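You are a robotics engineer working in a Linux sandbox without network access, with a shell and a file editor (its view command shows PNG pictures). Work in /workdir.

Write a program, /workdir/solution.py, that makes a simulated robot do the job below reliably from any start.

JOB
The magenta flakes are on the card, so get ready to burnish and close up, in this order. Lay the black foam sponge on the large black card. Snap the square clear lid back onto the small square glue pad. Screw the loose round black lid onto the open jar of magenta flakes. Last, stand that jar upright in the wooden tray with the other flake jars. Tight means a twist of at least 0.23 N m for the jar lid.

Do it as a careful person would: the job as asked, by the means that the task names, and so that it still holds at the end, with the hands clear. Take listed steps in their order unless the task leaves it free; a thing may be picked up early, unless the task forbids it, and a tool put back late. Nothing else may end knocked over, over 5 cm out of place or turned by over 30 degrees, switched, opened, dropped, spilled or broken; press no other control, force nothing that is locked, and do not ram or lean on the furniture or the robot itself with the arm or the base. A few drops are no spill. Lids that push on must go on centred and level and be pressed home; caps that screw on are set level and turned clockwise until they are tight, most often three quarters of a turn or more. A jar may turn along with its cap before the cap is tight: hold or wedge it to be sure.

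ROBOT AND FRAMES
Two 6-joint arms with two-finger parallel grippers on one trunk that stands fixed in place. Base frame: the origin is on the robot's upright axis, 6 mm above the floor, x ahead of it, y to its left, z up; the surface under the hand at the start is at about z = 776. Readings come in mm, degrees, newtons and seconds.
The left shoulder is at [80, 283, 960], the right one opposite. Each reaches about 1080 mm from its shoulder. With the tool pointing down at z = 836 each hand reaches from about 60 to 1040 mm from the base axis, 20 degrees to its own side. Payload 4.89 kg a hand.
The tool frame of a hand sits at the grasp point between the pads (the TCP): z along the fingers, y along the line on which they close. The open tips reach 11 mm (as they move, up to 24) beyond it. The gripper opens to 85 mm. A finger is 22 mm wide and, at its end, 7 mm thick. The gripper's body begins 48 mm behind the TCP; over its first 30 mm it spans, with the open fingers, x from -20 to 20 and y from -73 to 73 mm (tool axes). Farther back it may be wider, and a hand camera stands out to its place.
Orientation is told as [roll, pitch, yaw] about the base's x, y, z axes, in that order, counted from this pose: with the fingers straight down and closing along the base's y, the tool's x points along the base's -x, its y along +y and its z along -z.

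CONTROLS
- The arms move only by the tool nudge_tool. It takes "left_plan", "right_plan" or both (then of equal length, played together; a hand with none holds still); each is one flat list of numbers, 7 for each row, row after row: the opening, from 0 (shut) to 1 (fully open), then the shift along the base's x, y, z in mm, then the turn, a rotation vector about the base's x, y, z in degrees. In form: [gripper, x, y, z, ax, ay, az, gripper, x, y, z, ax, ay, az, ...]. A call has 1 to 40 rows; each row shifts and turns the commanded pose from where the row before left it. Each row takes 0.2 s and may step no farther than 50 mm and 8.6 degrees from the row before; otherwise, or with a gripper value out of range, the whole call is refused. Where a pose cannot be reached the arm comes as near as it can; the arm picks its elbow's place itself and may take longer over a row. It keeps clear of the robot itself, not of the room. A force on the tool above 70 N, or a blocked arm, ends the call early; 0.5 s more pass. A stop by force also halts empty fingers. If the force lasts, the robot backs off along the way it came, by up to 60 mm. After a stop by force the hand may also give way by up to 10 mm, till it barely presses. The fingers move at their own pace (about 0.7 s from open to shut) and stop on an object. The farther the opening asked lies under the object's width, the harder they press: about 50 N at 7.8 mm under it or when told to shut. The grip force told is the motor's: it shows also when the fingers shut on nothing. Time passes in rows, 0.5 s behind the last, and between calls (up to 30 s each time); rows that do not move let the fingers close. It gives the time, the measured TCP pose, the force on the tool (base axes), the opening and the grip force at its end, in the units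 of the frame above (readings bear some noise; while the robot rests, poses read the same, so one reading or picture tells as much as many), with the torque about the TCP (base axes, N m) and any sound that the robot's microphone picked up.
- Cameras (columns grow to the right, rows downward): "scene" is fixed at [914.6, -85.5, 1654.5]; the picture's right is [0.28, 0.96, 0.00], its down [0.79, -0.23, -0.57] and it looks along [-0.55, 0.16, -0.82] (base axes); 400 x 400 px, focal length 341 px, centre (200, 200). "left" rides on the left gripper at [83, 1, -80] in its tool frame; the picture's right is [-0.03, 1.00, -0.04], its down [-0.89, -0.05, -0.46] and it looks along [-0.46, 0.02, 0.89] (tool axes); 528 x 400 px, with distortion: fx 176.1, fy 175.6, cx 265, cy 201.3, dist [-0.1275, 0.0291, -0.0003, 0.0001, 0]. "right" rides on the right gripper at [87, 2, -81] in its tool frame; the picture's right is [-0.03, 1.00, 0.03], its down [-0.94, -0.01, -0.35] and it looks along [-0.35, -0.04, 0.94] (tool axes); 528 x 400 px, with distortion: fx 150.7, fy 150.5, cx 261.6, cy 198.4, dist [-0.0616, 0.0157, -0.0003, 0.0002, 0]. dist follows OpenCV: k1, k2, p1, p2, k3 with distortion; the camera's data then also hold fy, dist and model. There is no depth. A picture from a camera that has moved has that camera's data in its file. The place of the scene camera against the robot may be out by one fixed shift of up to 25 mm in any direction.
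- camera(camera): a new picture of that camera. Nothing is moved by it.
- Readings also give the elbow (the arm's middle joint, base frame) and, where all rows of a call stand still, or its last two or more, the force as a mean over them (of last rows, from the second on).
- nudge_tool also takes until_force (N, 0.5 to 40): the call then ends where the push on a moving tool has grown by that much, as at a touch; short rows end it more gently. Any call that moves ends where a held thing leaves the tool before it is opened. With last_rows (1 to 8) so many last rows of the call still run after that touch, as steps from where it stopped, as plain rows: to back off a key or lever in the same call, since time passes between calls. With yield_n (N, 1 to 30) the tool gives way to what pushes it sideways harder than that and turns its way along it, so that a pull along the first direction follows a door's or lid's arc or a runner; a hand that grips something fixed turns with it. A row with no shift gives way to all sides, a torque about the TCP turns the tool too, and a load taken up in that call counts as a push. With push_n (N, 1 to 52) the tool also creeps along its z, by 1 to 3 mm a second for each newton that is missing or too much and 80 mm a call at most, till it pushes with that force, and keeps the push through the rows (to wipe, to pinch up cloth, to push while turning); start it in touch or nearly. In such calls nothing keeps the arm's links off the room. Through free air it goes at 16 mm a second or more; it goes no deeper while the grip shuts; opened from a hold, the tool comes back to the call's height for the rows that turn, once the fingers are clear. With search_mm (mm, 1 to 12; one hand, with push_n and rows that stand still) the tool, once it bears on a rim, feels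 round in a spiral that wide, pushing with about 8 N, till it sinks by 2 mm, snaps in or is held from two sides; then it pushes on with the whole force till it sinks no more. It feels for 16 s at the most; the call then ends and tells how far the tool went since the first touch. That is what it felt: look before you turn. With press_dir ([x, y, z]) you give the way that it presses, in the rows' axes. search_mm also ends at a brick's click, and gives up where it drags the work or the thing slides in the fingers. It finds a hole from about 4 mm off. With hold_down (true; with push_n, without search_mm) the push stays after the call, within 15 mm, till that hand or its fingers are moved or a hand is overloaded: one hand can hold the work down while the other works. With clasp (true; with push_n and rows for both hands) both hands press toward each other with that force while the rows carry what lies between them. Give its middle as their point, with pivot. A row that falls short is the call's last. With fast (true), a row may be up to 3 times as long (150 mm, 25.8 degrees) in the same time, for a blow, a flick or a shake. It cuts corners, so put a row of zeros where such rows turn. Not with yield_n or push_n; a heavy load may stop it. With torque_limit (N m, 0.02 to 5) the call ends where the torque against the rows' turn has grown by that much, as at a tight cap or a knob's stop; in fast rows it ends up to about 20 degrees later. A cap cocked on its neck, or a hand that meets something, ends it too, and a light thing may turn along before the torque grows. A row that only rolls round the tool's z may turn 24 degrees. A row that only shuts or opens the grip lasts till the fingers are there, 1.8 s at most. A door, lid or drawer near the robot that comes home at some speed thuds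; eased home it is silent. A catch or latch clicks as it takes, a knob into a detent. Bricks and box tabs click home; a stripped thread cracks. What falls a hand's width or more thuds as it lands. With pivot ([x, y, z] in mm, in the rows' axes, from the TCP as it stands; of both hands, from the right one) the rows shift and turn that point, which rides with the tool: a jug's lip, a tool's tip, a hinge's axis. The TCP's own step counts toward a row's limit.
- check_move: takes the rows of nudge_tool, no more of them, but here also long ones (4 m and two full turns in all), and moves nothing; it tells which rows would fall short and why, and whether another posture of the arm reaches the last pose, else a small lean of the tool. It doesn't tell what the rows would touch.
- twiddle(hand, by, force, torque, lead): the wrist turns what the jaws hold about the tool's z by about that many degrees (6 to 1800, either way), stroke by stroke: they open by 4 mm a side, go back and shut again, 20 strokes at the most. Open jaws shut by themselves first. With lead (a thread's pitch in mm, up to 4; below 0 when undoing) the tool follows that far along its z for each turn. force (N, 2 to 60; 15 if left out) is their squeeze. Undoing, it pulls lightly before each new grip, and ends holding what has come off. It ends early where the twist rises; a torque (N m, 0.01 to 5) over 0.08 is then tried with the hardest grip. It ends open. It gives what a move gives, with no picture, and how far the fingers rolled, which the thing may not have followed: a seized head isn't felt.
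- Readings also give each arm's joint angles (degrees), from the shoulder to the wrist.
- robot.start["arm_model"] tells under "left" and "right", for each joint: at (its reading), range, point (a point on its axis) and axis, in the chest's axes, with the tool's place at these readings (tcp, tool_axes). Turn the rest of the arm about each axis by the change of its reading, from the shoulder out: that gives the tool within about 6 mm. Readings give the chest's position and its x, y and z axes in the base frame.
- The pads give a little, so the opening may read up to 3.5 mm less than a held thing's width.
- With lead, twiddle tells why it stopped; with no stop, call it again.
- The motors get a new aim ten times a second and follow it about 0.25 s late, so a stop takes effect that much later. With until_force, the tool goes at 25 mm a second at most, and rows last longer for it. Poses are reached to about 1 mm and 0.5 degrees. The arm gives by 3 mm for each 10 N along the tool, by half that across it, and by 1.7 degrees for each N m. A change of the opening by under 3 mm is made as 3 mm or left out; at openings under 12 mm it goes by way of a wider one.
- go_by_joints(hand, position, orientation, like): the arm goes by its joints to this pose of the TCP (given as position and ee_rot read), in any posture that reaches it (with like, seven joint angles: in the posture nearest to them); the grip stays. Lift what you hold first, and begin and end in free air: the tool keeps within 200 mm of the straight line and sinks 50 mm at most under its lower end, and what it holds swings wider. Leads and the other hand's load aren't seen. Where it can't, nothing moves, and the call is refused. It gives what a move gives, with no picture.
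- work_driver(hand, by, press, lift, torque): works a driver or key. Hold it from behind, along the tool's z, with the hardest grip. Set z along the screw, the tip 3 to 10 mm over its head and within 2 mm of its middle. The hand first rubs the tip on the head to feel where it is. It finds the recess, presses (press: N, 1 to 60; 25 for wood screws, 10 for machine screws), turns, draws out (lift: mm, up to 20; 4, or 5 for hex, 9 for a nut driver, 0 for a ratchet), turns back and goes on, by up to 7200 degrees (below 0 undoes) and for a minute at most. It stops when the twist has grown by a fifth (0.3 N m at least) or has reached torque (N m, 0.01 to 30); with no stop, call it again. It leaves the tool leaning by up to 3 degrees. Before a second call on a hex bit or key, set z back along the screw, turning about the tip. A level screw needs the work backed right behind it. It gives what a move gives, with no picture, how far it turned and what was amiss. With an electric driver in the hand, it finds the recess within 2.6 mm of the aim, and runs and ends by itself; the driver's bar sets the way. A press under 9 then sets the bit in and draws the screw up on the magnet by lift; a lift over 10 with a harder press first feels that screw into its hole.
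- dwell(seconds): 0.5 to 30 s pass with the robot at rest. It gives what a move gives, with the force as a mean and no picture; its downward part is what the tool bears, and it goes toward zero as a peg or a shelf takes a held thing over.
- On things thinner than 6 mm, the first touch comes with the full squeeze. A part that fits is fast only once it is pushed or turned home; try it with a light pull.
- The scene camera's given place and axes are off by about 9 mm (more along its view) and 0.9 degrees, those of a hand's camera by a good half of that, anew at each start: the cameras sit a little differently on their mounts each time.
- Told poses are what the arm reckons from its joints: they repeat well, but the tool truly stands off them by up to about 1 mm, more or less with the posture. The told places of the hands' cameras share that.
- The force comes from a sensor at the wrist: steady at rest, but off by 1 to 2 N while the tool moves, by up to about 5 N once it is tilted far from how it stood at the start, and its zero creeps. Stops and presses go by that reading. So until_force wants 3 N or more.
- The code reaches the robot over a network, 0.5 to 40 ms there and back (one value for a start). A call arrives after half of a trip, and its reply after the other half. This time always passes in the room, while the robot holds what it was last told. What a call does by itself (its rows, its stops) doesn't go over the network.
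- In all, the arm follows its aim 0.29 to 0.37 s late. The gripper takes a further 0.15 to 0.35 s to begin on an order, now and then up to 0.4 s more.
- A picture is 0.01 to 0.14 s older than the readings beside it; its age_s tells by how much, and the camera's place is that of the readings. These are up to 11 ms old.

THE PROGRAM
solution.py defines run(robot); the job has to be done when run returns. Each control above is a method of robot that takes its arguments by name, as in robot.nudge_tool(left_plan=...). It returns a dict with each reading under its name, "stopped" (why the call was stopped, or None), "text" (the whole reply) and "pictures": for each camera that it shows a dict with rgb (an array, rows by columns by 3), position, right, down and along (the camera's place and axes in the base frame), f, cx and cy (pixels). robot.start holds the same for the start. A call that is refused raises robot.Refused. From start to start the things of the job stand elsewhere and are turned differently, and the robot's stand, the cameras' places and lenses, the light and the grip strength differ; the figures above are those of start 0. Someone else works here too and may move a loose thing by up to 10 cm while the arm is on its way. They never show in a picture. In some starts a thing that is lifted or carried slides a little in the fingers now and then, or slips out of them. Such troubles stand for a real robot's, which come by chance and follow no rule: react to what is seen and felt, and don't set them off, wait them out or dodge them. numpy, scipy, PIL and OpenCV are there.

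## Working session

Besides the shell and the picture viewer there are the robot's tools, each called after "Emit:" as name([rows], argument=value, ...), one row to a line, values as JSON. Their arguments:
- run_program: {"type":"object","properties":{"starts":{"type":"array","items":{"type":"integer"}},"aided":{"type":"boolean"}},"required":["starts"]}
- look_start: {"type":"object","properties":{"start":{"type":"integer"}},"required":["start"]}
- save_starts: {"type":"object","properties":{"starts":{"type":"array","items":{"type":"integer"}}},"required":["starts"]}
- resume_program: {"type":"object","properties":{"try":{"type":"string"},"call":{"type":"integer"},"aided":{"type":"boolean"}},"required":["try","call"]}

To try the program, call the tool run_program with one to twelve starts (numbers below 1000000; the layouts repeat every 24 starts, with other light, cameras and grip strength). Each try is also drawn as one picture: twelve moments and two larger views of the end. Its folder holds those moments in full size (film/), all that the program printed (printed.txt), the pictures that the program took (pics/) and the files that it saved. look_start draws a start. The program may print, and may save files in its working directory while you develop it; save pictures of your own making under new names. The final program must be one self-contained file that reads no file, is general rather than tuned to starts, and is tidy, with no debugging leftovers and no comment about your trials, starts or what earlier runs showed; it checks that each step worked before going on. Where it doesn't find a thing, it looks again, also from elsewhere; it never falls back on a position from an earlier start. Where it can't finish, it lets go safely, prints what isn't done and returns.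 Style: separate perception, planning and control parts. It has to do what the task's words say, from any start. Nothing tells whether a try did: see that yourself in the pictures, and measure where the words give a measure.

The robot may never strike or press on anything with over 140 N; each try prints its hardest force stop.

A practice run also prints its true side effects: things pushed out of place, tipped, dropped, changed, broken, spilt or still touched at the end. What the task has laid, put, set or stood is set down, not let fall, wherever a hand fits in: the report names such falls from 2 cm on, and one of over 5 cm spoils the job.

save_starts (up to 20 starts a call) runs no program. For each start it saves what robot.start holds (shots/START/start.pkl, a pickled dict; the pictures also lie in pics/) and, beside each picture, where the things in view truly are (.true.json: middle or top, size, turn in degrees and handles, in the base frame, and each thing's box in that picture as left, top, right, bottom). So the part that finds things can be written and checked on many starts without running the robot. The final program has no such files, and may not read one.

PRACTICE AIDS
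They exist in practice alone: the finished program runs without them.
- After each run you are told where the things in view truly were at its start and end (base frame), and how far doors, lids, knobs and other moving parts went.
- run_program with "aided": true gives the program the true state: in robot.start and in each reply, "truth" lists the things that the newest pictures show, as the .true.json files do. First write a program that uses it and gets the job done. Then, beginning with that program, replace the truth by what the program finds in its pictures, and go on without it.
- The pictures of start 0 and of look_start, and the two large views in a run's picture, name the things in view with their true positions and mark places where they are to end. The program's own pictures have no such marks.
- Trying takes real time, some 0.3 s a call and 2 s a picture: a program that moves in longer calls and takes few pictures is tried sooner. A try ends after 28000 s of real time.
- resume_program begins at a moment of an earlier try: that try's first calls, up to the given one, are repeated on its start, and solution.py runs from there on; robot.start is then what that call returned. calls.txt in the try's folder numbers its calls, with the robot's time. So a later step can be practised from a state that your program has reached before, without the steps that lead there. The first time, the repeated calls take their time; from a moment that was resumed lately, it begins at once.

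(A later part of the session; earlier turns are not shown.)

Emit:
run_program(starts=[55,76,77,78,79,81,82,83,84,85,86,87], aided=true)

```text
start 55: the program ran to its end; ended at 203 s after 122 calls; force stops 0; side effects: none; picture: runs/033_start55/film.png
truly, at the start (base frame, mm): burnishing sponge middle [755.0, 283.0, 799.0]; large black card middle [633.0, -16.0, 786.0], its own corners [[507.0, 110.0, 786.0], [546.0, -173.0, 786.0], [760.0, -143.0, 787.0], [721.0, 140.0, 787.0]], 100% lying open; mini stamp pad middle [461.0, -354.0, 791.0], turned -133.0 degrees; magenta flake jar middle [262.0, 113.0, 797.0], turned 67.0 degrees; wooden jar tray top [335.0, 224.0, 788.0], turned 158.0 degrees; glue pen middle [612.0, -271.0, 792.0], turned -91.0 degrees; pen cap middle [660.0, -274.0, 792.0], turned -91.0 degrees; ring stamp middle [613.0, 375.0, 808.0], turned -33.0 degrees; jar lid middle [394.0, 230.0, 811.0], turned -169.0 degrees; blister tray middle [748.0, 280.0, 795.0], turned -75.0 degrees; star stamp middle [698.0, 367.0, 808.0], turned -57.0 degrees; green flake jar middle [394.0, 230.0, 801.0], turned -169.0 degrees; soft mop brush middle [509.0, 395.0, 791.0], turned -166.0 degrees; jar lid middle [374.0, 180.0, 811.0], turned 116.0 degrees; paper sheet middle [652.0, 15.0, 786.0], its own corners [[524.0, 137.0, 786.0], [567.0, -139.0, 786.0], [780.0, -106.0, 786.0], [737.0, 170.0, 786.0]], 100% lying open; paper sheet middle [661.0, 15.0, 786.0], its own corners [[533.0, 137.0, 786.0], [576.0, -139.0, 786.0], [789.0, -106.0, 789.0], [746.0, 170.0, 786.0]], 100% lying open
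truly, at the end (base frame, mm): burnishing sponge middle [755.0, 283.0, 799.0]; large black card middle [633.0, -16.0, 786.0], its own corners [[507.0, 110.0, 786.0], [546.0, -173.0, 786.0], [760.0, -143.0, 787.0], [721.0, 140.0, 787.0]], 100% lying open; mini stamp pad middle [463.0, -354.0, 791.0], turned -132.0 degrees; magenta flake jar middle [262.0, 113.0, 797.0], turned 67.0 degrees; wooden jar tray top [335.0, 224.0, 788.0], turned 158.0 degrees; pad lid middle [463.0, -354.0, 796.0], turned -133.0 degrees; glue pen middle [612.0, -271.0, 792.0], turned -91.0 degrees; pen cap middle [660.0, -274.0, 792.0], turned -91.0 degrees; small dish middle [564.0, 630.0, 798.0], turned -69.0 degrees; jar lid middle [604.0, 540.0, 807.0], turned -100.0 degrees; card blank middle [635.0, -574.0, 784.0], its own corners [[556.0, -530.0, 784.0], [567.0, -634.0, 784.0], [714.0, -618.0, 784.0], [703.0, -514.0, 784.0]], 100% lying open; soft mop brush middle [509.0, 395.0, 791.0], turned -166.0 degrees; jar lid middle [389.0, -42.0, 789.0], turned -87.0 degrees; dial middle [676.0, 719.0, 831.0], turned to 0.0 degrees (shut 0.0, open 355.0); kitchen timer middle [676.0, 719.0, 801.0], turned -76.0 degrees; ring stamp middle [613.0, 375.0, 808.0], turned -33.0 degrees
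truly, parts that move: window box lid turns from 0 (shut) to 170 (open) degrees: -0 at the start, -0 to -0 on the way, -0 at the end; box dust tab turns from 95 (shut) to 0 (open) degrees: 0 at the start, 0 to 0 on the way, 0 at the end; box flap turns from 0 (shut) to 150 (open) degrees: 88 at the start, 88 to 88 on the way, 88 at the end; kitchen scale tare button slides from 0 (shut) to 2 (open) mm: -0 at the start, -0 to -0 on the way, -0 at the end; dial turns from 0 (shut) to 355 (open) degrees: 0 at the start, 0 to 0 on the way, 0 at the end; heat tool switch slides from 0 (shut) to 14 (open) mm: 0 at the start, 0 to 0 on the way, 0 at the end
OK ['6.74', '17.42']

start 76: the program ran to its end; ended at 231 s after 128 calls; force stops 0; side effects: none; picture: runs/033_start76/film.png
truly, at the start (base frame, mm): burnishing sponge middle [759.0, 296.0, 805.0]; large black card middle [628.0, 0.0, 792.0], its own corners [[505.0, 131.0, 792.0], [536.0, -153.0, 792.0], [751.0, -130.0, 792.0], [720.0, 154.0, 792.0]], 100% lying open; mini stamp pad middle [360.0, 34.0, 796.0], turned 179.0 degrees; magenta flake jar middle [455.0, -24.0, 802.0], turned 101.0 degrees; wooden jar tray top [337.0, 225.0, 793.0], turned -110.0 degrees; ring stamp middle [604.0, 362.0, 813.0], turned -93.0 degrees; heart stamp middle [620.0, 419.0, 813.0], turned -101.0 degrees; glue pen middle [598.0, -254.0, 797.0], turned -93.0 degrees; blister tray middle [752.0, 293.0, 800.0], turned -77.0 degrees; pen cap middle [646.0, -258.0, 798.0], turned -93.0 degrees; soft mop brush middle [514.0, 415.0, 797.0], turned -6.0 degrees; star stamp middle [677.0, 469.0, 813.0], turned -111.0 degrees; jar lid middle [381.0, 264.0, 816.0], turned -152.0 degrees; pad lid middle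 [395.0, -248.0, 795.0], turned -148.0 degrees; gold flake jar middle [381.0, 264.0, 806.0], turned -152.0 degrees; jar lid middle [363.0, 215.0, 816.0], turned -127.0 degrees
truly, at the end (base frame, mm): burnishing sponge middle [759.0, 296.0, 805.0]; large black card middle [628.0, 0.0, 792.0], its own corners [[505.0, 131.0, 792.0], [536.0, -153.0, 792.0], [751.0, -130.0, 792.0], [720.0, 154.0, 792.0]], 100% lying open; mini stamp pad middle [364.0, 32.0, 796.0], turned 180.0 degrees; magenta flake jar middle [455.0, -24.0, 802.0], turned 101.0 degrees; wooden jar tray top [337.0, 225.0, 793.0], turned -110.0 degrees; pad lid middle [364.0, 32.0, 801.0], turned -90.0 degrees; jar lid middle [383.0, -18.0, 794.0], turned -89.0 degrees; jar lid middle [363.0, 215.0, 816.0], turned -127.0 degrees; silver flake jar middle [363.0, 215.0, 806.0], turned -127.0 degrees; wooden jar tray middle [337.0, 225.0, 798.0], turned -110.0 degrees; jar lid middle [381.0, 264.0, 816.0], turned -152.0 degrees; jar lid middle [330.0, 283.0, 816.0], turned -77.0 degrees; jar lid middle [615.0, 547.0, 812.0], turned -22.0 degrees; paper sheet middle [647.0, 31.0, 791.0], its own corners [[523.0, 157.0, 791.0], [557.0, -121.0, 791.0], [772.0, -94.0, 791.0], [738.0, 183.0, 791.0]], 100% lying open; soft mop brush middle [514.0, 415.0, 797.0], turned -6.0 degrees; paper sheet middle [656.0, 31.0, 792.0], its own corners [[532.0, 156.0, 791.0], [566.0, -121.0, 791.0], [781.0, -94.0, 794.0], [747.0, 183.0, 792.0]], 100% lying open
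truly, parts that move: window box lid turns from 0 (shut) to 170 (open) degrees: -0 at the start, -0 to -0 on the way, -0 at the end; box flap turns from 0 (shut) to 150 (open) degrees: 88 at the start, 88 to 88 on the way, 88 at the end; box dust tab turns from 95 (shut) to 0 (open) degrees: 0 at the start, 0 to 0 on the way, 0 at the end; kitchen scale tare button slides from 0 (shut) to 2 (open) mm: -0 at the start, -0 to -0 on the way, -0 at the end; dial turns from 0 (shut) to 355 (open) degrees: 0 at the start, 0 to 0 on the way, 0 at the end; heat tool switch slides from 0 (shut) to 14 (open) mm: 0 at the start, 0 to 0 on the way, 0 at the end
OK ['8.25', '18.56']

start 77: the program ran to its end; ended at 213 s after 126 calls; force stops 0; side effects: none; picture: runs/033_start77/film.png
truly, at the start (base frame, mm): burnishing sponge middle [853.0, 232.0, 800.0]; large black card middle [685.0, -44.0, 787.0], its own corners [[580.0, 101.0, 787.0], [574.0, -185.0, 786.0], [790.0, -190.0, 787.0], [796.0, 96.0, 787.0]], 100% lying open; mini stamp pad middle [297.0, -154.0, 791.0], turned -82.0 degrees; magenta flake jar middle [528.0, 39.0, 797.0], turned 37.0 degrees; wooden jar tray top [474.0, 254.0, 788.0], turned -168.0 degrees; glue pen middle [623.0, -293.0, 792.0], turned -101.0 degrees; ring stamp middle [706.0, 345.0, 808.0], turned -35.0 degrees; heart stamp middle [704.0, 417.0, 808.0], turned -76.0 degrees; soft mop brush middle [626.0, 382.0, 792.0], turned -13.0 degrees; pen cap middle [670.0, -303.0, 793.0], turned -101.0 degrees; jar lid middle [519.0, 291.0, 811.0], turned -135.0 degrees; jar lid middle [530.0, 239.0, 811.0], turned 150.0 degrees; pad lid middle [423.0, -280.0, 790.0], turned -94.0 degrees; star stamp middle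 [834.0, 406.0, 808.0], turned -74.0 degrees; jar lid middle [480.0, 227.0, 811.0], turned 175.0 degrees; jar lid middle [766.0, 514.0, 807.0], turned -146.0 degrees
truly, at the end (base frame, mm): burnishing sponge middle [853.0, 232.0, 800.0]; large black card middle [685.0, -44.0, 787.0], its own corners [[580.0, 101.0, 787.0], [574.0, -185.0, 786.0], [790.0, -190.0, 787.0], [796.0, 96.0, 787.0]], 100% lying open; mini stamp pad middle [297.0, -153.0, 791.0], turned -82.0 degrees; magenta flake jar middle [528.0, 39.0, 797.0], turned 37.0 degrees; wooden jar tray top [474.0, 254.0, 788.0], turned -168.0 degrees; pad lid middle [297.0, -153.0, 796.0], turned -82.0 degrees; jar lid middle [440.0, -31.0, 789.0], turned -96.0 degrees; glue pen middle [623.0, -293.0, 792.0], turned -101.0 degrees; jar lid middle [519.0, 291.0, 811.0], turned -135.0 degrees; small dish middle [731.0, 605.0, 799.0], turned -127.0 degrees; kitchen scale tare button middle [678.0, 785.0, 803.0], slid to -0.0 (shut 0.0, open 2.0); soft mop brush middle [626.0, 382.0, 792.0], turned -13.0 degrees; heart stamp middle [704.0, 417.0, 808.0], turned -76.0 degrees; wooden jar tray middle [474.0, 254.0, 793.0], turned -168.0 degrees; pen cap middle [670.0, -303.0, 793.0], turned -101.0 degrees; jar lid middle [766.0, 514.0, 807.0], turned -146.0 degrees
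truly, parts that move: window box lid turns from 0 (shut) to 170 (open) degrees: -0 at the start, -0 to -0 on the way, -0 at the end; box dust tab turns from 95 (shut) to 0 (open) degrees: 0 at the start, 0 to 0 on the way, 0 at the end; box flap turns from 0 (shut) to 150 (open) degrees: 88 at the start, 88 to 88 on the way, 88 at the end; kitchen scale tare button slides from 0 (shut) to 2 (open) mm: -0 at the start, -0 to -0 on the way, -0 at the end; heat tool switch slides from 0 (shut) to 14 (open) mm: 0 at the start, 0 to 0 on the way, 0 at the end
OK ['6.89', '18.77']

start 78: the program ran to its end; ended at 228 s after 126 calls; force stops 0; side effects: none; picture: runs/033_start78/film.png
truly, at the start (base frame, mm): burnishing sponge middle [768.0, 227.0, 805.0]; large black card middle [612.0, -56.0, 793.0], its own corners [[501.0, 85.0, 792.0], [507.0, -201.0, 792.0], [723.0, -196.0, 793.0], [717.0, 90.0, 793.0]], 100% lying open; mini stamp pad middle [311.0, -44.0, 797.0], turned 86.0 degrees; magenta flake jar middle [454.0, 18.0, 803.0], turned 43.0 degrees; wooden jar tray top [308.0, 397.0, 794.0], turned -142.0 degrees; ring stamp middle [590.0, 362.0, 814.0], turned -101.0 degrees; soft mop brush middle [535.0, 368.0, 798.0], turned -11.0 degrees; heart stamp middle [664.0, 354.0, 814.0], turned -165.0 degrees; glue pen middle [561.0, -306.0, 798.0], turned -98.0 degrees; paper sheet middle [635.0, -26.0, 792.0], its own corners [[522.0, 109.0, 792.0], [532.0, -170.0, 792.0], [748.0, -162.0, 792.0], [737.0, 117.0, 792.0]], 100% lying open; paper sheet middle [644.0, -28.0, 792.0], its own corners [[531.0, 108.0, 792.0], [541.0, -171.0, 792.0], [756.0, -163.0, 795.0], [746.0, 116.0, 792.0]], 100% lying open; pen cap middle [609.0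, -314.0, 798.0], turned -98.0 degrees; blister tray middle [761.0, 225.0, 801.0], turned -82.0 degrees; jar lid middle [367.0, -52.0, 795.0], turned -94.0 degrees; star stamp middle [744.0, 424.0, 814.0], turned -93.0 degrees; jar lid middle [650.0, 496.0, 813.0], turned -51.0 degrees
truly, at the end (base frame, mm): burnishing sponge middle [768.0, 227.0, 805.0]; large black card middle [612.0, -56.0, 793.0], its own corners [[501.0, 85.0, 792.0], [507.0, -201.0, 792.0], [723.0, -196.0, 793.0], [717.0, 90.0, 793.0]], 100% lying open; mini stamp pad middle [317.0, -47.0, 797.0], turned 88.0 degrees; magenta flake jar middle [454.0, 18.0, 803.0], turned 43.0 degrees; wooden jar tray top [308.0, 397.0, 794.0], turned -142.0 degrees; pad lid middle [317.0, -47.0, 802.0], turned -94.0 degrees; jar lid middle [367.0, -52.0, 795.0], turned -94.0 degrees; jar lid middle [333.0, 450.0, 817.0], turned -109.0 degrees; jar lid middle [366.0, 407.0, 817.0], turned 176.0 degrees; gold flake jar middle [366.0, 407.0, 807.0], turned 176.0 degrees; jar lid middle [325.0, 376.0, 817.0], turned -159.0 degrees; small dish middle [628.0, 591.0, 804.0], turned -65.0 degrees; wooden jar tray middle [308.0, 397.0, 799.0], turned -142.0 degrees; silver flake jar middle [325.0, 376.0, 807.0], turned -159.0 degrees; jar lid middle [650.0, 496.0, 813.0], turned -51.0 degrees; empty jar middle [650.0, 496.0, 803.0], turned -51.0 degrees
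truly, parts that move: window box lid turns from 0 (shut) to 170 (open) degrees: -0 at the start, -0 to -0 on the way, -0 at the end; box dust tab turns from 95 (shut) to 0 (open) degrees: 0 at the start, 0 to 0 on the way, 0 at the end; box flap turns from 0 (shut) to 150 (open) degrees: 88 at the start, 88 to 88 on the way, 88 at the end; kitchen scale tare button slides from 0 (shut) to 2 (open) mm: -0 at the start, -0 to -0 on the way, -0 at the end; heat tool switch slides from 0 (shut) to 14 (open) mm: 0 at the start, 0 to 0 on the way, 0 at the end
OK ['8.78', '18.52']

start 79: the program ran to its end; ended at 198 s after 118 calls; force stops 1, the hardest at 83 N; side effects: none; picture: runs/033_start79/film.png
truly, at the start (base frame, mm): burnishing sponge middle [755.0, 283.0, 799.0]; large black card middle [633.0, -16.0, 786.0], its own corners [[507.0, 110.0, 786.0], [546.0, -173.0, 786.0], [760.0, -143.0, 787.0], [721.0, 140.0, 787.0]], 100% lying open; mini stamp pad middle [461.0, -354.0, 791.0], turned -133.0 degrees; wooden jar tray top [335.0, 224.0, 788.0], turned 158.0 degrees; pen cap middle [660.0, -274.0, 792.0], turned -91.0 degrees; glue pen middle [612.0, -271.0, 792.0], turned -91.0 degrees; ring stamp middle [613.0, 375.0, 808.0], turned -33.0 degrees; star stamp middle [698.0, 367.0, 808.0], turned -57.0 degrees; soft mop brush middle [509.0, 395.0, 791.0], turned -166.0 degrees; small non-stick sheet middle [822.0, -286.0, 786.0], its own corners [[855.0, -196.0, 786.0], [727.0, -274.0, 786.0], [789.0, -376.0, 786.0], [918.0, -298.0, 786.0]], 100% lying open; blister tray middle [748.0, 280.0, 795.0], turned -75.0 degrees; jar lid middle [394.0, 230.0, 811.0], turned -169.0 degrees; heart stamp middle [683.0, 449.0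, 808.0], turned -122.0 degrees; green flake jar middle [394.0, 230.0, 801.0], turned -169.0 degrees; pad lid middle [396.0, -294.0, 790.0], turned -63.0 degrees; jar lid middle [374.0, 180.0, 811.0], turned 116.0 degrees
truly, at the end (base frame, mm): burnishing sponge middle [755.0, 283.0, 799.0]; large black card middle [634.0, -16.0, 786.0], its own corners [[507.0, 110.0, 786.0], [546.0, -173.0, 786.0], [760.0, -143.0, 787.0], [721.0, 140.0, 787.0]], 100% lying open; mini stamp pad middle [462.0, -354.0, 791.0], turned -133.0 degrees; magenta flake jar middle [262.0, 113.0, 797.0], turned 67.0 degrees; wooden jar tray top [335.0, 224.0, 788.0], turned 158.0 degrees; pad lid middle [462.0, -354.0, 796.0], turned -133.0 degrees; glue pen middle [612.0, -271.0, 792.0], turned -91.0 degrees; pen cap middle [660.0, -274.0, 792.0], turned -91.0 degrees; small dish middle [564.0, 630.0, 798.0], turned -69.0 degrees; jar lid middle [604.0, 540.0, 807.0], turned -100.0 degrees; card blank middle [635.0, -574.0, 784.0], its own corners [[556.0, -530.0, 784.0], [567.0, -634.0, 784.0], [714.0, -618.0, 784.0], [703.0, -514.0, 784.0]], 100% lying open; soft mop brush middle [509.0, 395.0, 791.0], turned -166.0 degrees; jar lid middle [389.0, -42.0, 789.0], turned -87.0 degrees; dial middle [676.0, 719.0, 831.0], turned to 0.0 degrees (shut 0.0, open 355.0); kitchen timer middle [676.0, 719.0, 801.0], turned -76.0 degrees; ring stamp middle [613.0, 375.0, 808.0], turned -33.0 degrees
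truly, parts that move: window box lid turns from 0 (shut) to 170 (open) degrees: -0 at the start, -0 to -0 on the way, -0 at the end; box dust tab turns from 95 (shut) to 0 (open) degrees: 0 at the start, 0 to 0 on the way, 0 at the end; box flap turns from 0 (shut) to 150 (open) degrees: 88 at the start, 88 to 88 on the way, 88 at the end; kitchen scale tare button slides from 0 (shut) to 2 (open) mm: -0 at the start, -0 to -0 on the way, -0 at the end; dial turns from 0 (shut) to 355 (open) degrees: 0 at the start, 0 to 0 on the way, 0 at the end; heat tool switch slides from 0 (shut) to 14 (open) mm: 0 at the start, 0 to 0 on the way, 0 at the end
OK ['6.44', '17.45']

start 81: the program ran to its end; ended at 465 s after 303 calls; force stops 0; side effects: none; picture: runs/033_start81/film.png
truly, at the start (base frame, mm): burnishing sponge middle [733.0, 256.0, 797.0]; large black card middle [591.0, -34.0, 784.0], its own corners [[473.0, 101.0, 784.0], [493.0, -184.0, 784.0], [708.0, -170.0, 785.0], [689.0, 116.0, 784.0]], 100% lying open; mini stamp pad middle [434.0, -92.0, 789.0], turned 32.0 degrees; magenta flake jar middle [263.0, -8.0, 795.0], turned -142.0 degrees; wooden jar tray top [281.0, 134.0, 785.0], turned 11.0 degrees; ring stamp middle [573.0, 307.0, 806.0], turned -33.0 degrees; pen cap middle [599.0, -293.0, 790.0], turned -95.0 degrees; soft mop brush middle [493.0, 385.0, 790.0], turned -8.0 degrees; glue pen middle [551.0, -287.0, 790.0], turned -95.0 degrees; small non-stick sheet middle [760.0, -317.0, 784.0], its own corners [[799.0, -229.0, 784.0], [666.0, -298.0, 784.0], [721.0, -404.0, 784.0], [854.0, -336.0, 784.0]], 100% lying open; heart stamp middle [568.0, 416.0, 806.0], turned -127.0 degrees; blister tray middle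 [726.0, 253.0, 792.0], turned -79.0 degrees; jar lid middle [276.0, 160.0, 809.0], turned -6.0 degrees; embossing heat tool middle [795.0, -543.0, 809.0], turned 169.0 degrees; silver flake jar middle [276.0, 160.0, 799.0], turned -6.0 degrees; heat tool switch middle [855.0, -555.0, 840.0], slid to 0.0 (shut 0.0, open 14.0)
truly, at the end (base frame, mm): burnishing sponge middle [733.0, 256.0, 797.0]; large black card middle [591.0, -34.0, 784.0], its own corners [[473.0, 101.0, 784.0], [493.0, -184.0, 784.0], [708.0, -170.0, 785.0], [689.0, 116.0, 784.0]], 100% lying open; mini stamp pad middle [434.0, -93.0, 789.0], turned 32.0 degrees; magenta flake jar middle [263.0, -8.0, 795.0], turned -142.0 degrees; wooden jar tray top [281.0, 134.0, 785.0], turned 11.0 degrees; pad lid middle [434.0, -93.0, 793.0], turned 32.0 degrees; jar lid middle [345.0, -43.0, 787.0], turned -91.0 degrees; paper sheet middle [611.0, -4.0, 784.0], its own corners [[492.0, 126.0, 784.0], [516.0, -153.0, 784.0], [731.0, -134.0, 784.0], [707.0, 144.0, 784.0]], 100% lying open; paper sheet middle [620.0, -5.0, 784.0], its own corners [[501.0, 125.0, 784.0], [525.0, -153.0, 784.0], [740.0, -135.0, 787.0], [716.0, 143.0, 784.0]], 100% lying open; glue pen middle [551.0, -287.0, 790.0], turned -95.0 degrees; small dish middle [571.0, 609.0, 796.0], turned -112.0 degrees; pen cap middle [599.0, -293.0, 790.0], turned -95.0 degrees; jar lid middle [235.0, 97.0, 809.0], turned 44.0 degrees; kitchen scale tare button middle [508.0, 790.0, 801.0], slid to -0.0 (shut 0.0, open 2.0); green flake jar middle [235.0, 97.0, 799.0], turned 44.0 degrees; wooden jar tray middle [281.0, 134.0, 790.0], turned 11.0 degrees
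truly, parts that move: heat tool switch slides from 0 (shut) to 14 (open) mm: 0 at the start, 0 to 0 on the way, 0 at the end; window box lid turns from 0 (shut) to 170 (open) degrees: -0 at the start, -0 to -0 on the way, -0 at the end; box dust tab turns from 95 (shut) to 0 (open) degrees: -0 at the start, -0 to -0 on the way, -0 at the end; box flap turns from 0 (shut) to 150 (open) degrees: 88 at the start, 88 to 88 on the way, 88 at the end; kitchen scale tare button slides from 0 (shut) to 2 (open) mm: -0 at the start, -0 to -0 on the way, -0 at the end; dial turns from 0 (shut) to 355 (open) degrees: 0 at the start, 0 to 0 on the way, 0 at the end
297 Trouble while trying to snap: the clear lid is not to be found.
OK ['7.15', '18.56']

start 82: the program ran to its end; ended at 372 s after 207 calls; force stops 0; side effects: none; picture: runs/033_start82/film.png
truly, at the start (base frame, mm): burnishing sponge middle [789.0, 223.0, 791.0]; large black card middle [644.0, -66.0, 779.0], its own corners [[528.0, 71.0, 778.0], [544.0, -215.0, 778.0], [760.0, -202.0, 779.0], [743.0, 83.0, 779.0]], 100% lying open; mini stamp pad middle [401.0, -366.0, 783.0], turned 54.0 degrees; magenta flake jar middle [481.0, -122.0, 789.0], turned 103.0 degrees; wooden jar tray top [436.0, 270.0, 780.0], turned 68.0 degrees; glue pen middle [601.0, -318.0, 784.0], turned -96.0 degrees; pad lid middle [400.0, -306.0, 782.0], turned -118.0 degrees; pen cap middle [649.0, -325.0, 784.0], turned -96.0 degrees; jar lid middle [442.0, 211.0, 803.0], turned 101.0 degrees; green flake jar middle [442.0, 211.0, 793.0], turned 101.0 degrees; jar lid middle [398.0, -72.0, 781.0], turned -91.0 degrees; jar lid middle [392.0, 231.0, 803.0], turned 26.0 degrees; jar lid middle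 [411.0, 280.0, 803.0], turned 51.0 degrees; ring stamp middle [640.0, 292.0, 800.0], turned -74.0 degrees; wooden jar tray middle [436.0, 270.0, 785.0], turned 68.0 degrees; soft mop brush middle [551.0, 354.0, 784.0], turned -8.0 degrees
truly, at the end (base frame, mm): burnishing sponge middle [789.0, 223.0, 791.0]; large black card middle [644.0, -66.0, 779.0], its own corners [[528.0, 71.0, 778.0], [544.0, -215.0, 778.0], [760.0, -202.0, 779.0], [743.0, 83.0, 779.0]], 100% lying open; mini stamp pad middle [392.0, -373.0, 783.0], turned 54.0 degrees; magenta flake jar middle [481.0, -122.0, 789.0], turned 103.0 degrees; wooden jar tray top [436.0, 270.0, 780.0], turned 68.0 degrees; pad lid middle [392.0, -373.0, 788.0], turned -125.0 degrees; glue pen middle [601.0, -318.0, 784.0], turned -96.0 degrees; pen cap middle [649.0, -325.0, 784.0], turned -96.0 degrees; small dish middle [621.0, 568.0, 790.0], turned -126.0 degrees; jar lid middle [398.0, -72.0, 781.0], turned -91.0 degrees; card blank middle [600.0, -622.0, 776.0], its own corners [[524.0, -571.0, 776.0], [527.0, -676.0, 776.0], [675.0, -672.0, 776.0], [672.0, -567.0, 776.0]], 100% lying open; jar lid middle [666.0, 475.0, 799.0], turned -104.0 degrees; empty jar middle [666.0, 475.0, 789.0], turned -104.0 degrees; jar lid middle [411.0, 280.0, 803.0], turned 51.0 degrees; soft mop brush middle [551.0, 354.0, 784.0], turned -8.0 degrees; wooden jar tray middle [436.0, 270.0, 785.0], turned 68.0 degrees
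truly, parts that move: box dust tab turns from 95 (shut) to 0 (open) degrees: 0 at the start, 0 to 0 on the way, 0 at the end; window box lid turns from 0 (shut) to 170 (open) degrees: -0 at the start, -0 to -0 on the way, -0 at the end; box flap turns from 0 (shut) to 150 (open) degrees: 88 at the start, 88 to 88 on the way, 88 at the end; kitchen scale tare button slides from 0 (shut) to 2 (open) mm: -0 at the start, -0 to -0 on the way, -0 at the end; dial turns from 0 (shut) to 355 (open) degrees: 0 at the start, 0 to 0 on the way, 0 at the end; heat tool switch slides from 0 (shut) to 14 (open) mm: 0 at the start, 0 to 0 on the way, 0 at the end
250 Trouble while trying to snap: the lid did not snap on.
OK ['9.02', '20.55', '-4.90', '6.77', '18.73']

start 83: the program ran to its end; ended at 211 s after 123 calls; force stops 0; side effects: none; picture: runs/033_start83/film.png
truly, at the start (base frame, mm): burnishing sponge middle [815.0, 260.0, 791.0]; large black card middle [658.0, -22.0, 778.0], its own corners [[548.0, 119.0, 778.0], [552.0, -167.0, 777.0], [768.0, -164.0, 778.0], [764.0, 122.0, 778.0]], 100% lying open; mini stamp pad middle [323.0, -222.0, 782.0], turned 6.0 degrees; magenta flake jar middle [478.0, 273.0, 788.0], turned 30.0 degrees; wooden jar tray top [334.0, 126.0, 779.0], turned -96.0 degrees; glue pen middle [604.0, -273.0, 783.0], turned -99.0 degrees; pen cap middle [652.0, -281.0, 783.0], turned -99.0 degrees; ring stamp middle [682.0, 335.0, 799.0], turned -114.0 degrees; soft mop brush middle [585.0, 402.0, 783.0], turned -174.0 degrees; heart stamp middle [680.0, 439.0, 799.0], turned -116.0 degrees; paper sheet middle [680.0, 7.0, 777.0], its own corners [[568.0, 143.0, 777.0], [576.0, -136.0, 777.0], [792.0,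 -130.0, 777.0], [784.0, 150.0, 777.0]], 100% lying open; paper sheet middle [689.0, 6.0, 777.0], its own corners [[577.0, 142.0, 777.0], [585.0, -137.0, 777.0], [801.0, -130.0, 780.0], [793.0, 148.0, 777.0]], 100% lying open; pad lid middle [389.0, -263.0, 781.0], turned -80.0 degrees; jar lid middle [412.0, -18.0, 780.0], turned -94.0 degrees; small non-stick sheet middle [812.0, -313.0, 777.0], its own corners [[856.0, -228.0, 777.0], [719.0, -289.0, 777.0], [768.0, -399.0, 777.0], [905.0, -337.0, 777.0]], 100% lying open; jar lid middle [697.0, 528.0, 798.0], turned -120.0 degrees
truly, at the end (base frame, mm): burnishing sponge middle [815.0, 260.0, 791.0]; large black card middle [658.0, -22.0, 778.0], its own corners [[548.0, 119.0, 778.0], [552.0, -167.0, 777.0], [768.0, -164.0, 778.0], [764.0, 122.0, 778.0]], 100% lying open; mini stamp pad middle [323.0, -221.0, 782.0], turned 6.0 degrees; magenta flake jar middle [478.0, 273.0, 788.0], turned 30.0 degrees; wooden jar tray top [334.0, 126.0, 779.0], turned -96.0 degrees; pad lid middle [323.0, -221.0, 787.0], turned -84.0 degrees; jar lid middle [412.0, -18.0, 780.0], turned -94.0 degrees; glue pen middle [604.0, -273.0, 783.0], turned -99.0 degrees; pen cap middle [652.0, -281.0, 783.0], turned -99.0 degrees; soft mop brush middle [585.0, 402.0, 783.0], turned -174.0 degrees; jar lid middle [361.0, 123.0, 802.0], turned -113.0 degrees; silver flake jar middle [361.0, 123.0, 792.0], turned -113.0 degrees; wooden jar tray middle [334.0, 126.0, 784.0], turned -96.0 degrees; empty jar middle [697.0, 528.0, 788.0], turned -120.0 degrees; heart stamp middle [680.0, 439.0, 799.0], turned -116.0 degrees; jar lid middle [366.0, 175.0, 802.0], turned -138.0 degrees
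truly, parts that move: window box lid turns from 0 (shut) to 170 (open) degrees: -0 at the start, -0 to -0 on the way, -0 at the end; box flap turns from 0 (shut) to 150 (open) degrees: 88 at the start, 88 to 88 on the way, 88 at the end; box dust tab turns from 95 (shut) to 0 (open) degrees: 0 at the start, 0 to 0 on the way, 0 at the end; kitchen scale tare button slides from 0 (shut) to 2 (open) mm: -0 at the start, -0 to -0 on the way, -0 at the end; heat tool switch slides from 0 (shut) to 14 (open) mm: 0 at the start, 0 to 0 on the way, 0 at the end; dial turns from 0 (shut) to 355 (open) degrees: 0 at the start, 0 to 0 on the way, 0 at the end
OK ['7.20', '18.96']

start 84: the program ran to its end; ended at 235 s after 128 calls; force stops 0; side effects: none; picture: runs/033_start84/film.png
truly, at the start (base frame, mm): burnishing sponge middle [817.0, 241.0, 789.0]; large black card middle [648.0, -34.0, 776.0], its own corners [[544.0, 112.0, 776.0], [536.0, -174.0, 776.0], [752.0, -180.0, 776.0], [760.0, 106.0, 776.0]], 100% lying open; mini stamp pad middle [339.0, 58.0, 781.0], turned 62.0 degrees; magenta flake jar middle [374.0, -83.0, 787.0], turned -39.0 degrees; wooden jar tray top [434.0, 344.0, 777.0], turned -172.0 degrees; jar lid middle [490.0, 325.0, 800.0], turned 146.0 degrees; jar lid middle [482.0, 378.0, 800.0], turned -139.0 degrees; gold flake jar middle [490.0, 325.0, 791.0], turned 146.0 degrees; jar lid middle [438.0, 317.0, 800.0], turned 171.0 degrees; soft mop brush middle [593.0, 392.0, 782.0], turned -175.0 degrees; silver flake jar middle [438.0, 317.0, 791.0], turned 171.0 degrees; wooden jar tray middle [434.0, 344.0, 782.0], turned -172.0 degrees; ring stamp middle [677.0, 311.0, 798.0], turned -91.0 degrees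; heart stamp middle [670.0, 422.0, 798.0], turned -79.0 degrees; glue pen middle [584.0, -282.0, 781.0], turned -101.0 degrees; jar lid middle [403.0, -19.0, 779.0], turned -96.0 degrees
truly, at the end (base frame, mm): burnishing sponge middle [817.0, 241.0, 789.0]; large black card middle [648.0, -34.0, 776.0], its own corners [[544.0, 112.0, 776.0], [536.0, -174.0, 776.0], [752.0, -180.0, 776.0], [760.0, 106.0, 776.0]], 100% lying open; mini stamp pad middle [337.0, 66.0, 781.0], turned 63.0 degrees; magenta flake jar middle [374.0, -83.0, 787.0], turned -39.0 degrees; wooden jar tray top [434.0, 344.0, 777.0], turned -172.0 degrees; pad lid middle [337.0, 66.0, 785.0], turned -28.0 degrees; jar lid middle [403.0, -19.0, 779.0], turned -96.0 degrees; jar lid middle [438.0, 317.0, 800.0], turned 171.0 degrees; jar lid middle [482.0, 378.0, 800.0], turned -139.0 degrees; wooden jar tray middle [434.0, 344.0, 782.0], turned -172.0 degrees; jar lid middle [490.0, 325.0, 800.0], turned 146.0 degrees; paper sheet middle [672.0, -6.0, 775.0], its own corners [[565.0, 135.0, 775.0], [562.0, -145.0, 775.0], [778.0, -147.0, 775.0], [781.0, 132.0, 775.0]], 100% lying open; soft mop brush middle [593.0, 392.0, 782.0], turned -175.0 degrees; paper sheet middle [680.0, -8.0, 776.0], its own corners [[574.0, 133.0, 776.0], [571.0, -146.0, 776.0], [787.0, -148.0, 779.0], [790.0, 131.0, 776.0]], 100% lying open; heart stamp middle [670.0, 422.0, 798.0], turned -79.0 degrees; ring stamp middle [677.0, 311.0, 798.0], turned -91.0 degrees
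truly, parts that move: window box lid turns from 0 (shut) to 170 (open) degrees: -0 at the start, -0 to -0 on the way, -0 at the end; box flap turns from 0 (shut) to 150 (open) degrees: 88 at the start, 88 to 88 on the way, 88 at the end; box dust tab turns from 95 (shut) to 0 (open) degrees: -0 at the start, -0 to -0 on the way, -0 at the end; kitchen scale tare button slides from 0 (shut) to 2 (open) mm: -0 at the start, -0 to -0 on the way, -0 at the end; heat tool switch slides from 0 (shut) to 14 (open) mm: 0 at the start, 0 to 0 on the way, 0 at the end; dial turns from 0 (shut) to 355 (open) degrees: 0 at the start, 0 to 0 on the way, 0 at the end
OK ['8.51', '18.88']

start 85: the program ran to its end; ended at 208 s after 126 calls; force stops 0; side effects: none; picture: runs/033_start85/film.png
truly, at the start (base frame, mm): burnishing sponge middle [880.0, 251.0, 806.0]; large black card middle [755.0, -47.0, 793.0], its own corners [[630.0, 81.0, 793.0], [666.0, -203.0, 792.0], [880.0, -175.0, 793.0], [844.0, 108.0, 793.0]], 100% lying open; mini stamp pad middle [393.0, -131.0, 797.0], turned -17.0 degrees; magenta flake jar middle [572.0, -86.0, 803.0], turned 16.0 degrees; wooden jar tray top [476.0, 310.0, 794.0], turned -12.0 degrees; pad lid middle [514.0, -301.0, 796.0], turned -113.0 degrees; glue pen middle [730.0, -302.0, 798.0], turned -92.0 degrees; jar lid middle [481.0, 336.0, 817.0], turned -29.0 degrees; soft mop brush middle [633.0, 366.0, 798.0], turned -4.0 degrees; silver flake jar middle [481.0, 336.0, 807.0], turned -29.0 degrees; pen cap middle [779.0, -305.0, 799.0], turned -92.0 degrees; wooden jar tray middle [476.0, 310.0, 799.0], turned -12.0 degrees; jar lid middle [430.0, 346.0, 817.0], turned -54.0 degrees; jar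 lid middle [511.0, -70.0, 795.0], turned -87.0 degrees; jar lid middle [420.0, 294.0, 817.0], turned 21.0 degrees; ring stamp middle [759.0, 337.0, 814.0], turned -19.0 degrees
truly, at the end (base frame, mm): burnishing sponge middle [880.0, 251.0, 806.0]; large black card middle [755.0, -47.0, 793.0], its own corners [[630.0, 81.0, 793.0], [666.0, -203.0, 792.0], [880.0, -175.0, 793.0], [844.0, 108.0, 793.0]], 100% lying open; mini stamp pad middle [394.0, -132.0, 797.0], turned -15.0 degrees; magenta flake jar middle [572.0, -86.0, 803.0], turned 16.0 degrees; wooden jar tray top [476.0, 310.0, 794.0], turned -12.0 degrees; pad lid middle [394.0, -132.0, 802.0], turned -106.0 degrees; jar lid middle [511.0, -70.0, 795.0], turned -87.0 degrees; jar lid middle [430.0, 346.0, 817.0], turned -54.0 degrees; jar lid middle [481.0, 336.0, 817.0], turned -29.0 degrees; small dish middle [690.0, 592.0, 805.0], turned -129.0 degrees; jar lid middle [420.0, 294.0, 817.0], turned 21.0 degrees; wooden jar tray middle [476.0, 310.0, 799.0], turned -12.0 degrees; glue pen middle [730.0, -302.0, 798.0], turned -92.0 degrees; heart stamp middle [706.0, 443.0, 814.0], turned -78.0 degrees; soft mop brush middle [633.0, 366.0, 798.0], turned -4.0 degrees; paper sheet middle [774.0, -16.0, 792.0], its own corners [[647.0, 107.0, 792.0], [687.0, -170.0, 792.0], [901.0, -139.0, 792.0], [861.0, 138.0, 792.0]], 100% lying open
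truly, parts that move: window box lid turns from 0 (shut) to 170 (open) degrees: -0 at the start, -0 to -0 on the way, -0 at the end; box dust tab turns from 95 (shut) to 0 (open) degrees: 0 at the start, 0 to 0 on the way, 0 at the end; box flap turns from 0 (shut) to 150 (open) degrees: 88 at the start, 88 to 88 on the way, 88 at the end; kitchen scale tare button slides from 0 (shut) to 2 (open) mm: -0 at the start, -0 to -0 on the way, -0 at the end; heat tool switch slides from 0 (shut) to 14 (open) mm: 0 at the start, 0 to 0 on the way, 0 at the end; dial turns from 0 (shut) to 355 (open) degrees: 0 at the start, 0 to 0 on the way, 0 at the end
OK ['7.19', '18.56']

start 86: the program ran to its end; ended at 210 s after 122 calls; force stops 0; side effects: none; picture: runs/033_start86/film.png
truly, at the start (base frame, mm): burnishing sponge middle [802.0, 286.0, 793.0]; large black card middle [673.0, -10.0, 780.0], its own corners [[549.0, 120.0, 780.0], [582.0, -164.0, 780.0], [796.0, -140.0, 781.0], [764.0, 144.0, 780.0]], 100% lying open; mini stamp pad middle [336.0, -330.0, 785.0], turned -130.0 degrees; magenta flake jar middle [461.0, 225.0, 791.0], turned 98.0 degrees; wooden jar tray top [423.0, 447.0, 781.0], turned -1.0 degrees; ring stamp middle [636.0, 357.0, 802.0], turned -48.0 degrees; pad lid middle [440.0, -265.0, 784.0], turned -104.0 degrees; glue pen middle [645.0, -264.0, 786.0], turned -93.0 degrees; soft mop brush middle [558.0, 405.0, 786.0], turned -168.0 degrees; jar lid middle [428.0, -30.0, 783.0], turned -88.0 degrees; pen cap middle [693.0, -268.0, 786.0], turned -93.0 degrees; heart stamp middle [709.0, 435.0, 802.0], turned -54.0 degrees; blister tray middle [795.0, 283.0, 788.0], turned -76.0 degrees; paper sheet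 middle [692.0, 21.0, 780.0], its own corners [[567.0, 146.0, 780.0], [603.0, -131.0, 780.0], [817.0, -103.0, 780.0], [781.0, 174.0, 780.0]], 100% lying open; paper sheet middle [701.0, 21.0, 780.0], its own corners [[576.0, 145.0, 780.0], [612.0, -132.0, 780.0], [826.0, -103.0, 783.0], [790.0, 173.0, 780.0]], 100% lying open; jar lid middle [423.0, 474.0, 805.0], turned -18.0 degrees
truly, at the end (base frame, mm): burnishing sponge middle [802.0, 286.0, 793.0]; large black card middle [673.0, -10.0, 780.0], its own corners [[549.0, 120.0, 780.0], [582.0, -164.0, 780.0], [796.0, -140.0, 781.0], [764.0, 144.0, 780.0]], 100% lying open; mini stamp pad middle [336.0, -330.0, 785.0], turned -130.0 degrees; magenta flake jar middle [461.0, 225.0, 791.0], turned 98.0 degrees; wooden jar tray top [423.0, 447.0, 781.0], turned -1.0 degrees; pad lid middle [336.0, -330.0, 789.0], turned -130.0 degrees; jar lid middle [423.0, 474.0, 805.0], turned -18.0 degrees; jar lid middle [371.0, 475.0, 805.0], turned -43.0 degrees; wooden jar tray middle [423.0, 447.0, 786.0], turned -1.0 degrees; jar lid middle [370.0, 421.0, 805.0], turned 32.0 degrees; small dish middle [636.0, 636.0, 792.0], turned -65.0 degrees; glue pen middle [645.0, -264.0, 786.0], turned -93.0 degrees; jar lid middle [428.0, -30.0, 783.0], turned -88.0 degrees; jar lid middle [668.0, 530.0, 801.0], turned -38.0 degrees; soft mop brush middle [558.0, 405.0, 786.0], turned -168.0 degrees; pen cap middle [693.0, -268.0, 786.0], turned -93.0 degrees
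truly, parts that move: window box lid turns from 0 (shut) to 170 (open) degrees: -0 at the start, -0 to -0 on the way, -0 at the end; box dust tab turns from 95 (shut) to 0 (open) degrees: 0 at the start, 0 to 0 on the way, 0 at the end; box flap turns from 0 (shut) to 150 (open) degrees: 88 at the start, 88 to 88 on the way, 88 at the end; kitchen scale tare button slides from 0 (shut) to 2 (open) mm: -0 at the start, -0 to -0 on the way, -0 at the end; heat tool switch slides from 0 (shut) to 14 (open) mm: 0 at the start, 0 to 0 on the way, 0 at the end; dial turns from 0 (shut) to 355 (open) degrees: 0 at the start, 0 to 0 on the way, 0 at the end
OK ['7.10', '18.39']

start 87: the program ran to its end; ended at 207 s after 123 calls; force stops 0; side effects: none; picture: runs/033_start87/film.png
truly, at the start (base frame, mm): burnishing sponge middle [762.0, 290.0, 796.0]; large black card middle [610.0, 5.0, 783.0], its own corners [[497.0, 145.0, 783.0], [506.0, -141.0, 782.0], [722.0, -134.0, 783.0], [713.0, 152.0, 783.0]], 100% lying open; mini stamp pad middle [371.0, -298.0, 787.0], turned -67.0 degrees; magenta flake jar middle [244.0, 213.0, 793.0], turned 140.0 degrees; wooden jar tray top [338.0, 361.0, 784.0], turned 164.0 degrees; ring stamp middle [583.0, 437.0, 804.0], turned -29.0 degrees; paper sheet middle [631.0, 35.0, 782.0], its own corners [[517.0, 169.0, 782.0], [530.0, -110.0, 782.0], [746.0, -100.0, 782.0], [733.0, 179.0, 782.0]], 100% lying open; paper sheet middle [640.0, 34.0, 782.0], its own corners [[526.0, 168.0, 782.0], [539.0, -111.0, 782.0], [755.0, -100.0, 785.0], [742.0, 178.0, 782.0]], 100% lying open; glue pen middle [561.0, -246.0, 788.0], turned -98.0 degrees; soft mop brush middle [529.0, 428.0, 788.0], turned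 -172.0 degrees; pen cap middle [608.0, -253.0, 788.0], turned -98.0 degrees; heart stamp middle [635.0, 482.0, 804.0], turned -159.0 degrees; jar lid middle [395.0, 373.0, 807.0], turned -163.0 degrees; jar lid middle [364.0, 6.0, 785.0], turned -93.0 degrees; green flake jar middle [395.0, 373.0, 797.0], turned -163.0 degrees; jar lid middle [652.0, 542.0, 803.0], turned -131.0 degrees
truly, at the end (base frame, mm): burnishing sponge middle [762.0, 290.0, 796.0]; large black card middle [610.0, 5.0, 783.0], its own corners [[497.0, 145.0, 783.0], [506.0, -141.0, 782.0], [722.0, -134.0, 783.0], [713.0, 152.0, 783.0]], 100% lying open; mini stamp pad middle [371.0, -298.0, 787.0], turned -66.0 degrees; magenta flake jar middle [244.0, 213.0, 793.0], turned 140.0 degrees; wooden jar tray top [338.0, 361.0, 784.0], turned 164.0 degrees; pad lid middle [371.0, -298.0, 792.0], turned -66.0 degrees; glue pen middle [561.0, -246.0, 788.0], turned -98.0 degrees; pen cap middle [608.0, -253.0, 788.0], turned -98.0 degrees; jar lid middle [395.0, 373.0, 807.0], turned -163.0 degrees; small dish middle [612.0, 654.0, 794.0], turned -85.0 degrees; ring stamp middle [583.0, 437.0, 804.0], turned -29.0 degrees; soft mop brush middle [529.0, 428.0, 788.0], turned -172.0 degrees; jar lid middle [652.0, 542.0, 803.0], turned -131.0 degrees; jar lid middle [364.0, 6.0, 785.0], turned -93.0 degrees; wooden jar tray middle [338.0, 361.0, 789.0], turned 164.0 degrees; heart stamp middle [635.0, 482.0, 804.0], turned -159.0 degrees
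truly, parts that move: window box lid turns from 0 (shut) to 170 (open) degrees: -0 at the start, -0 to -0 on the way, -0 at the end; box flap turns from 0 (shut) to 150 (open) degrees: 88 at the start, 88 to 88 on the way, 88 at the end; box dust tab turns from 95 (shut) to 0 (open) degrees: 0 at the start, 0 to 0 on the way, 0 at the end; heat tool switch slides from 0 (shut) to 14 (open) mm: 0 at the start, 0 to 0 on the way, 0 at the end; dial turns from 0 (shut) to 355 (open) degrees: 0 at the start, 0 to 0 on the way, 0 at the end
OK ['6.87', '17.76']
```

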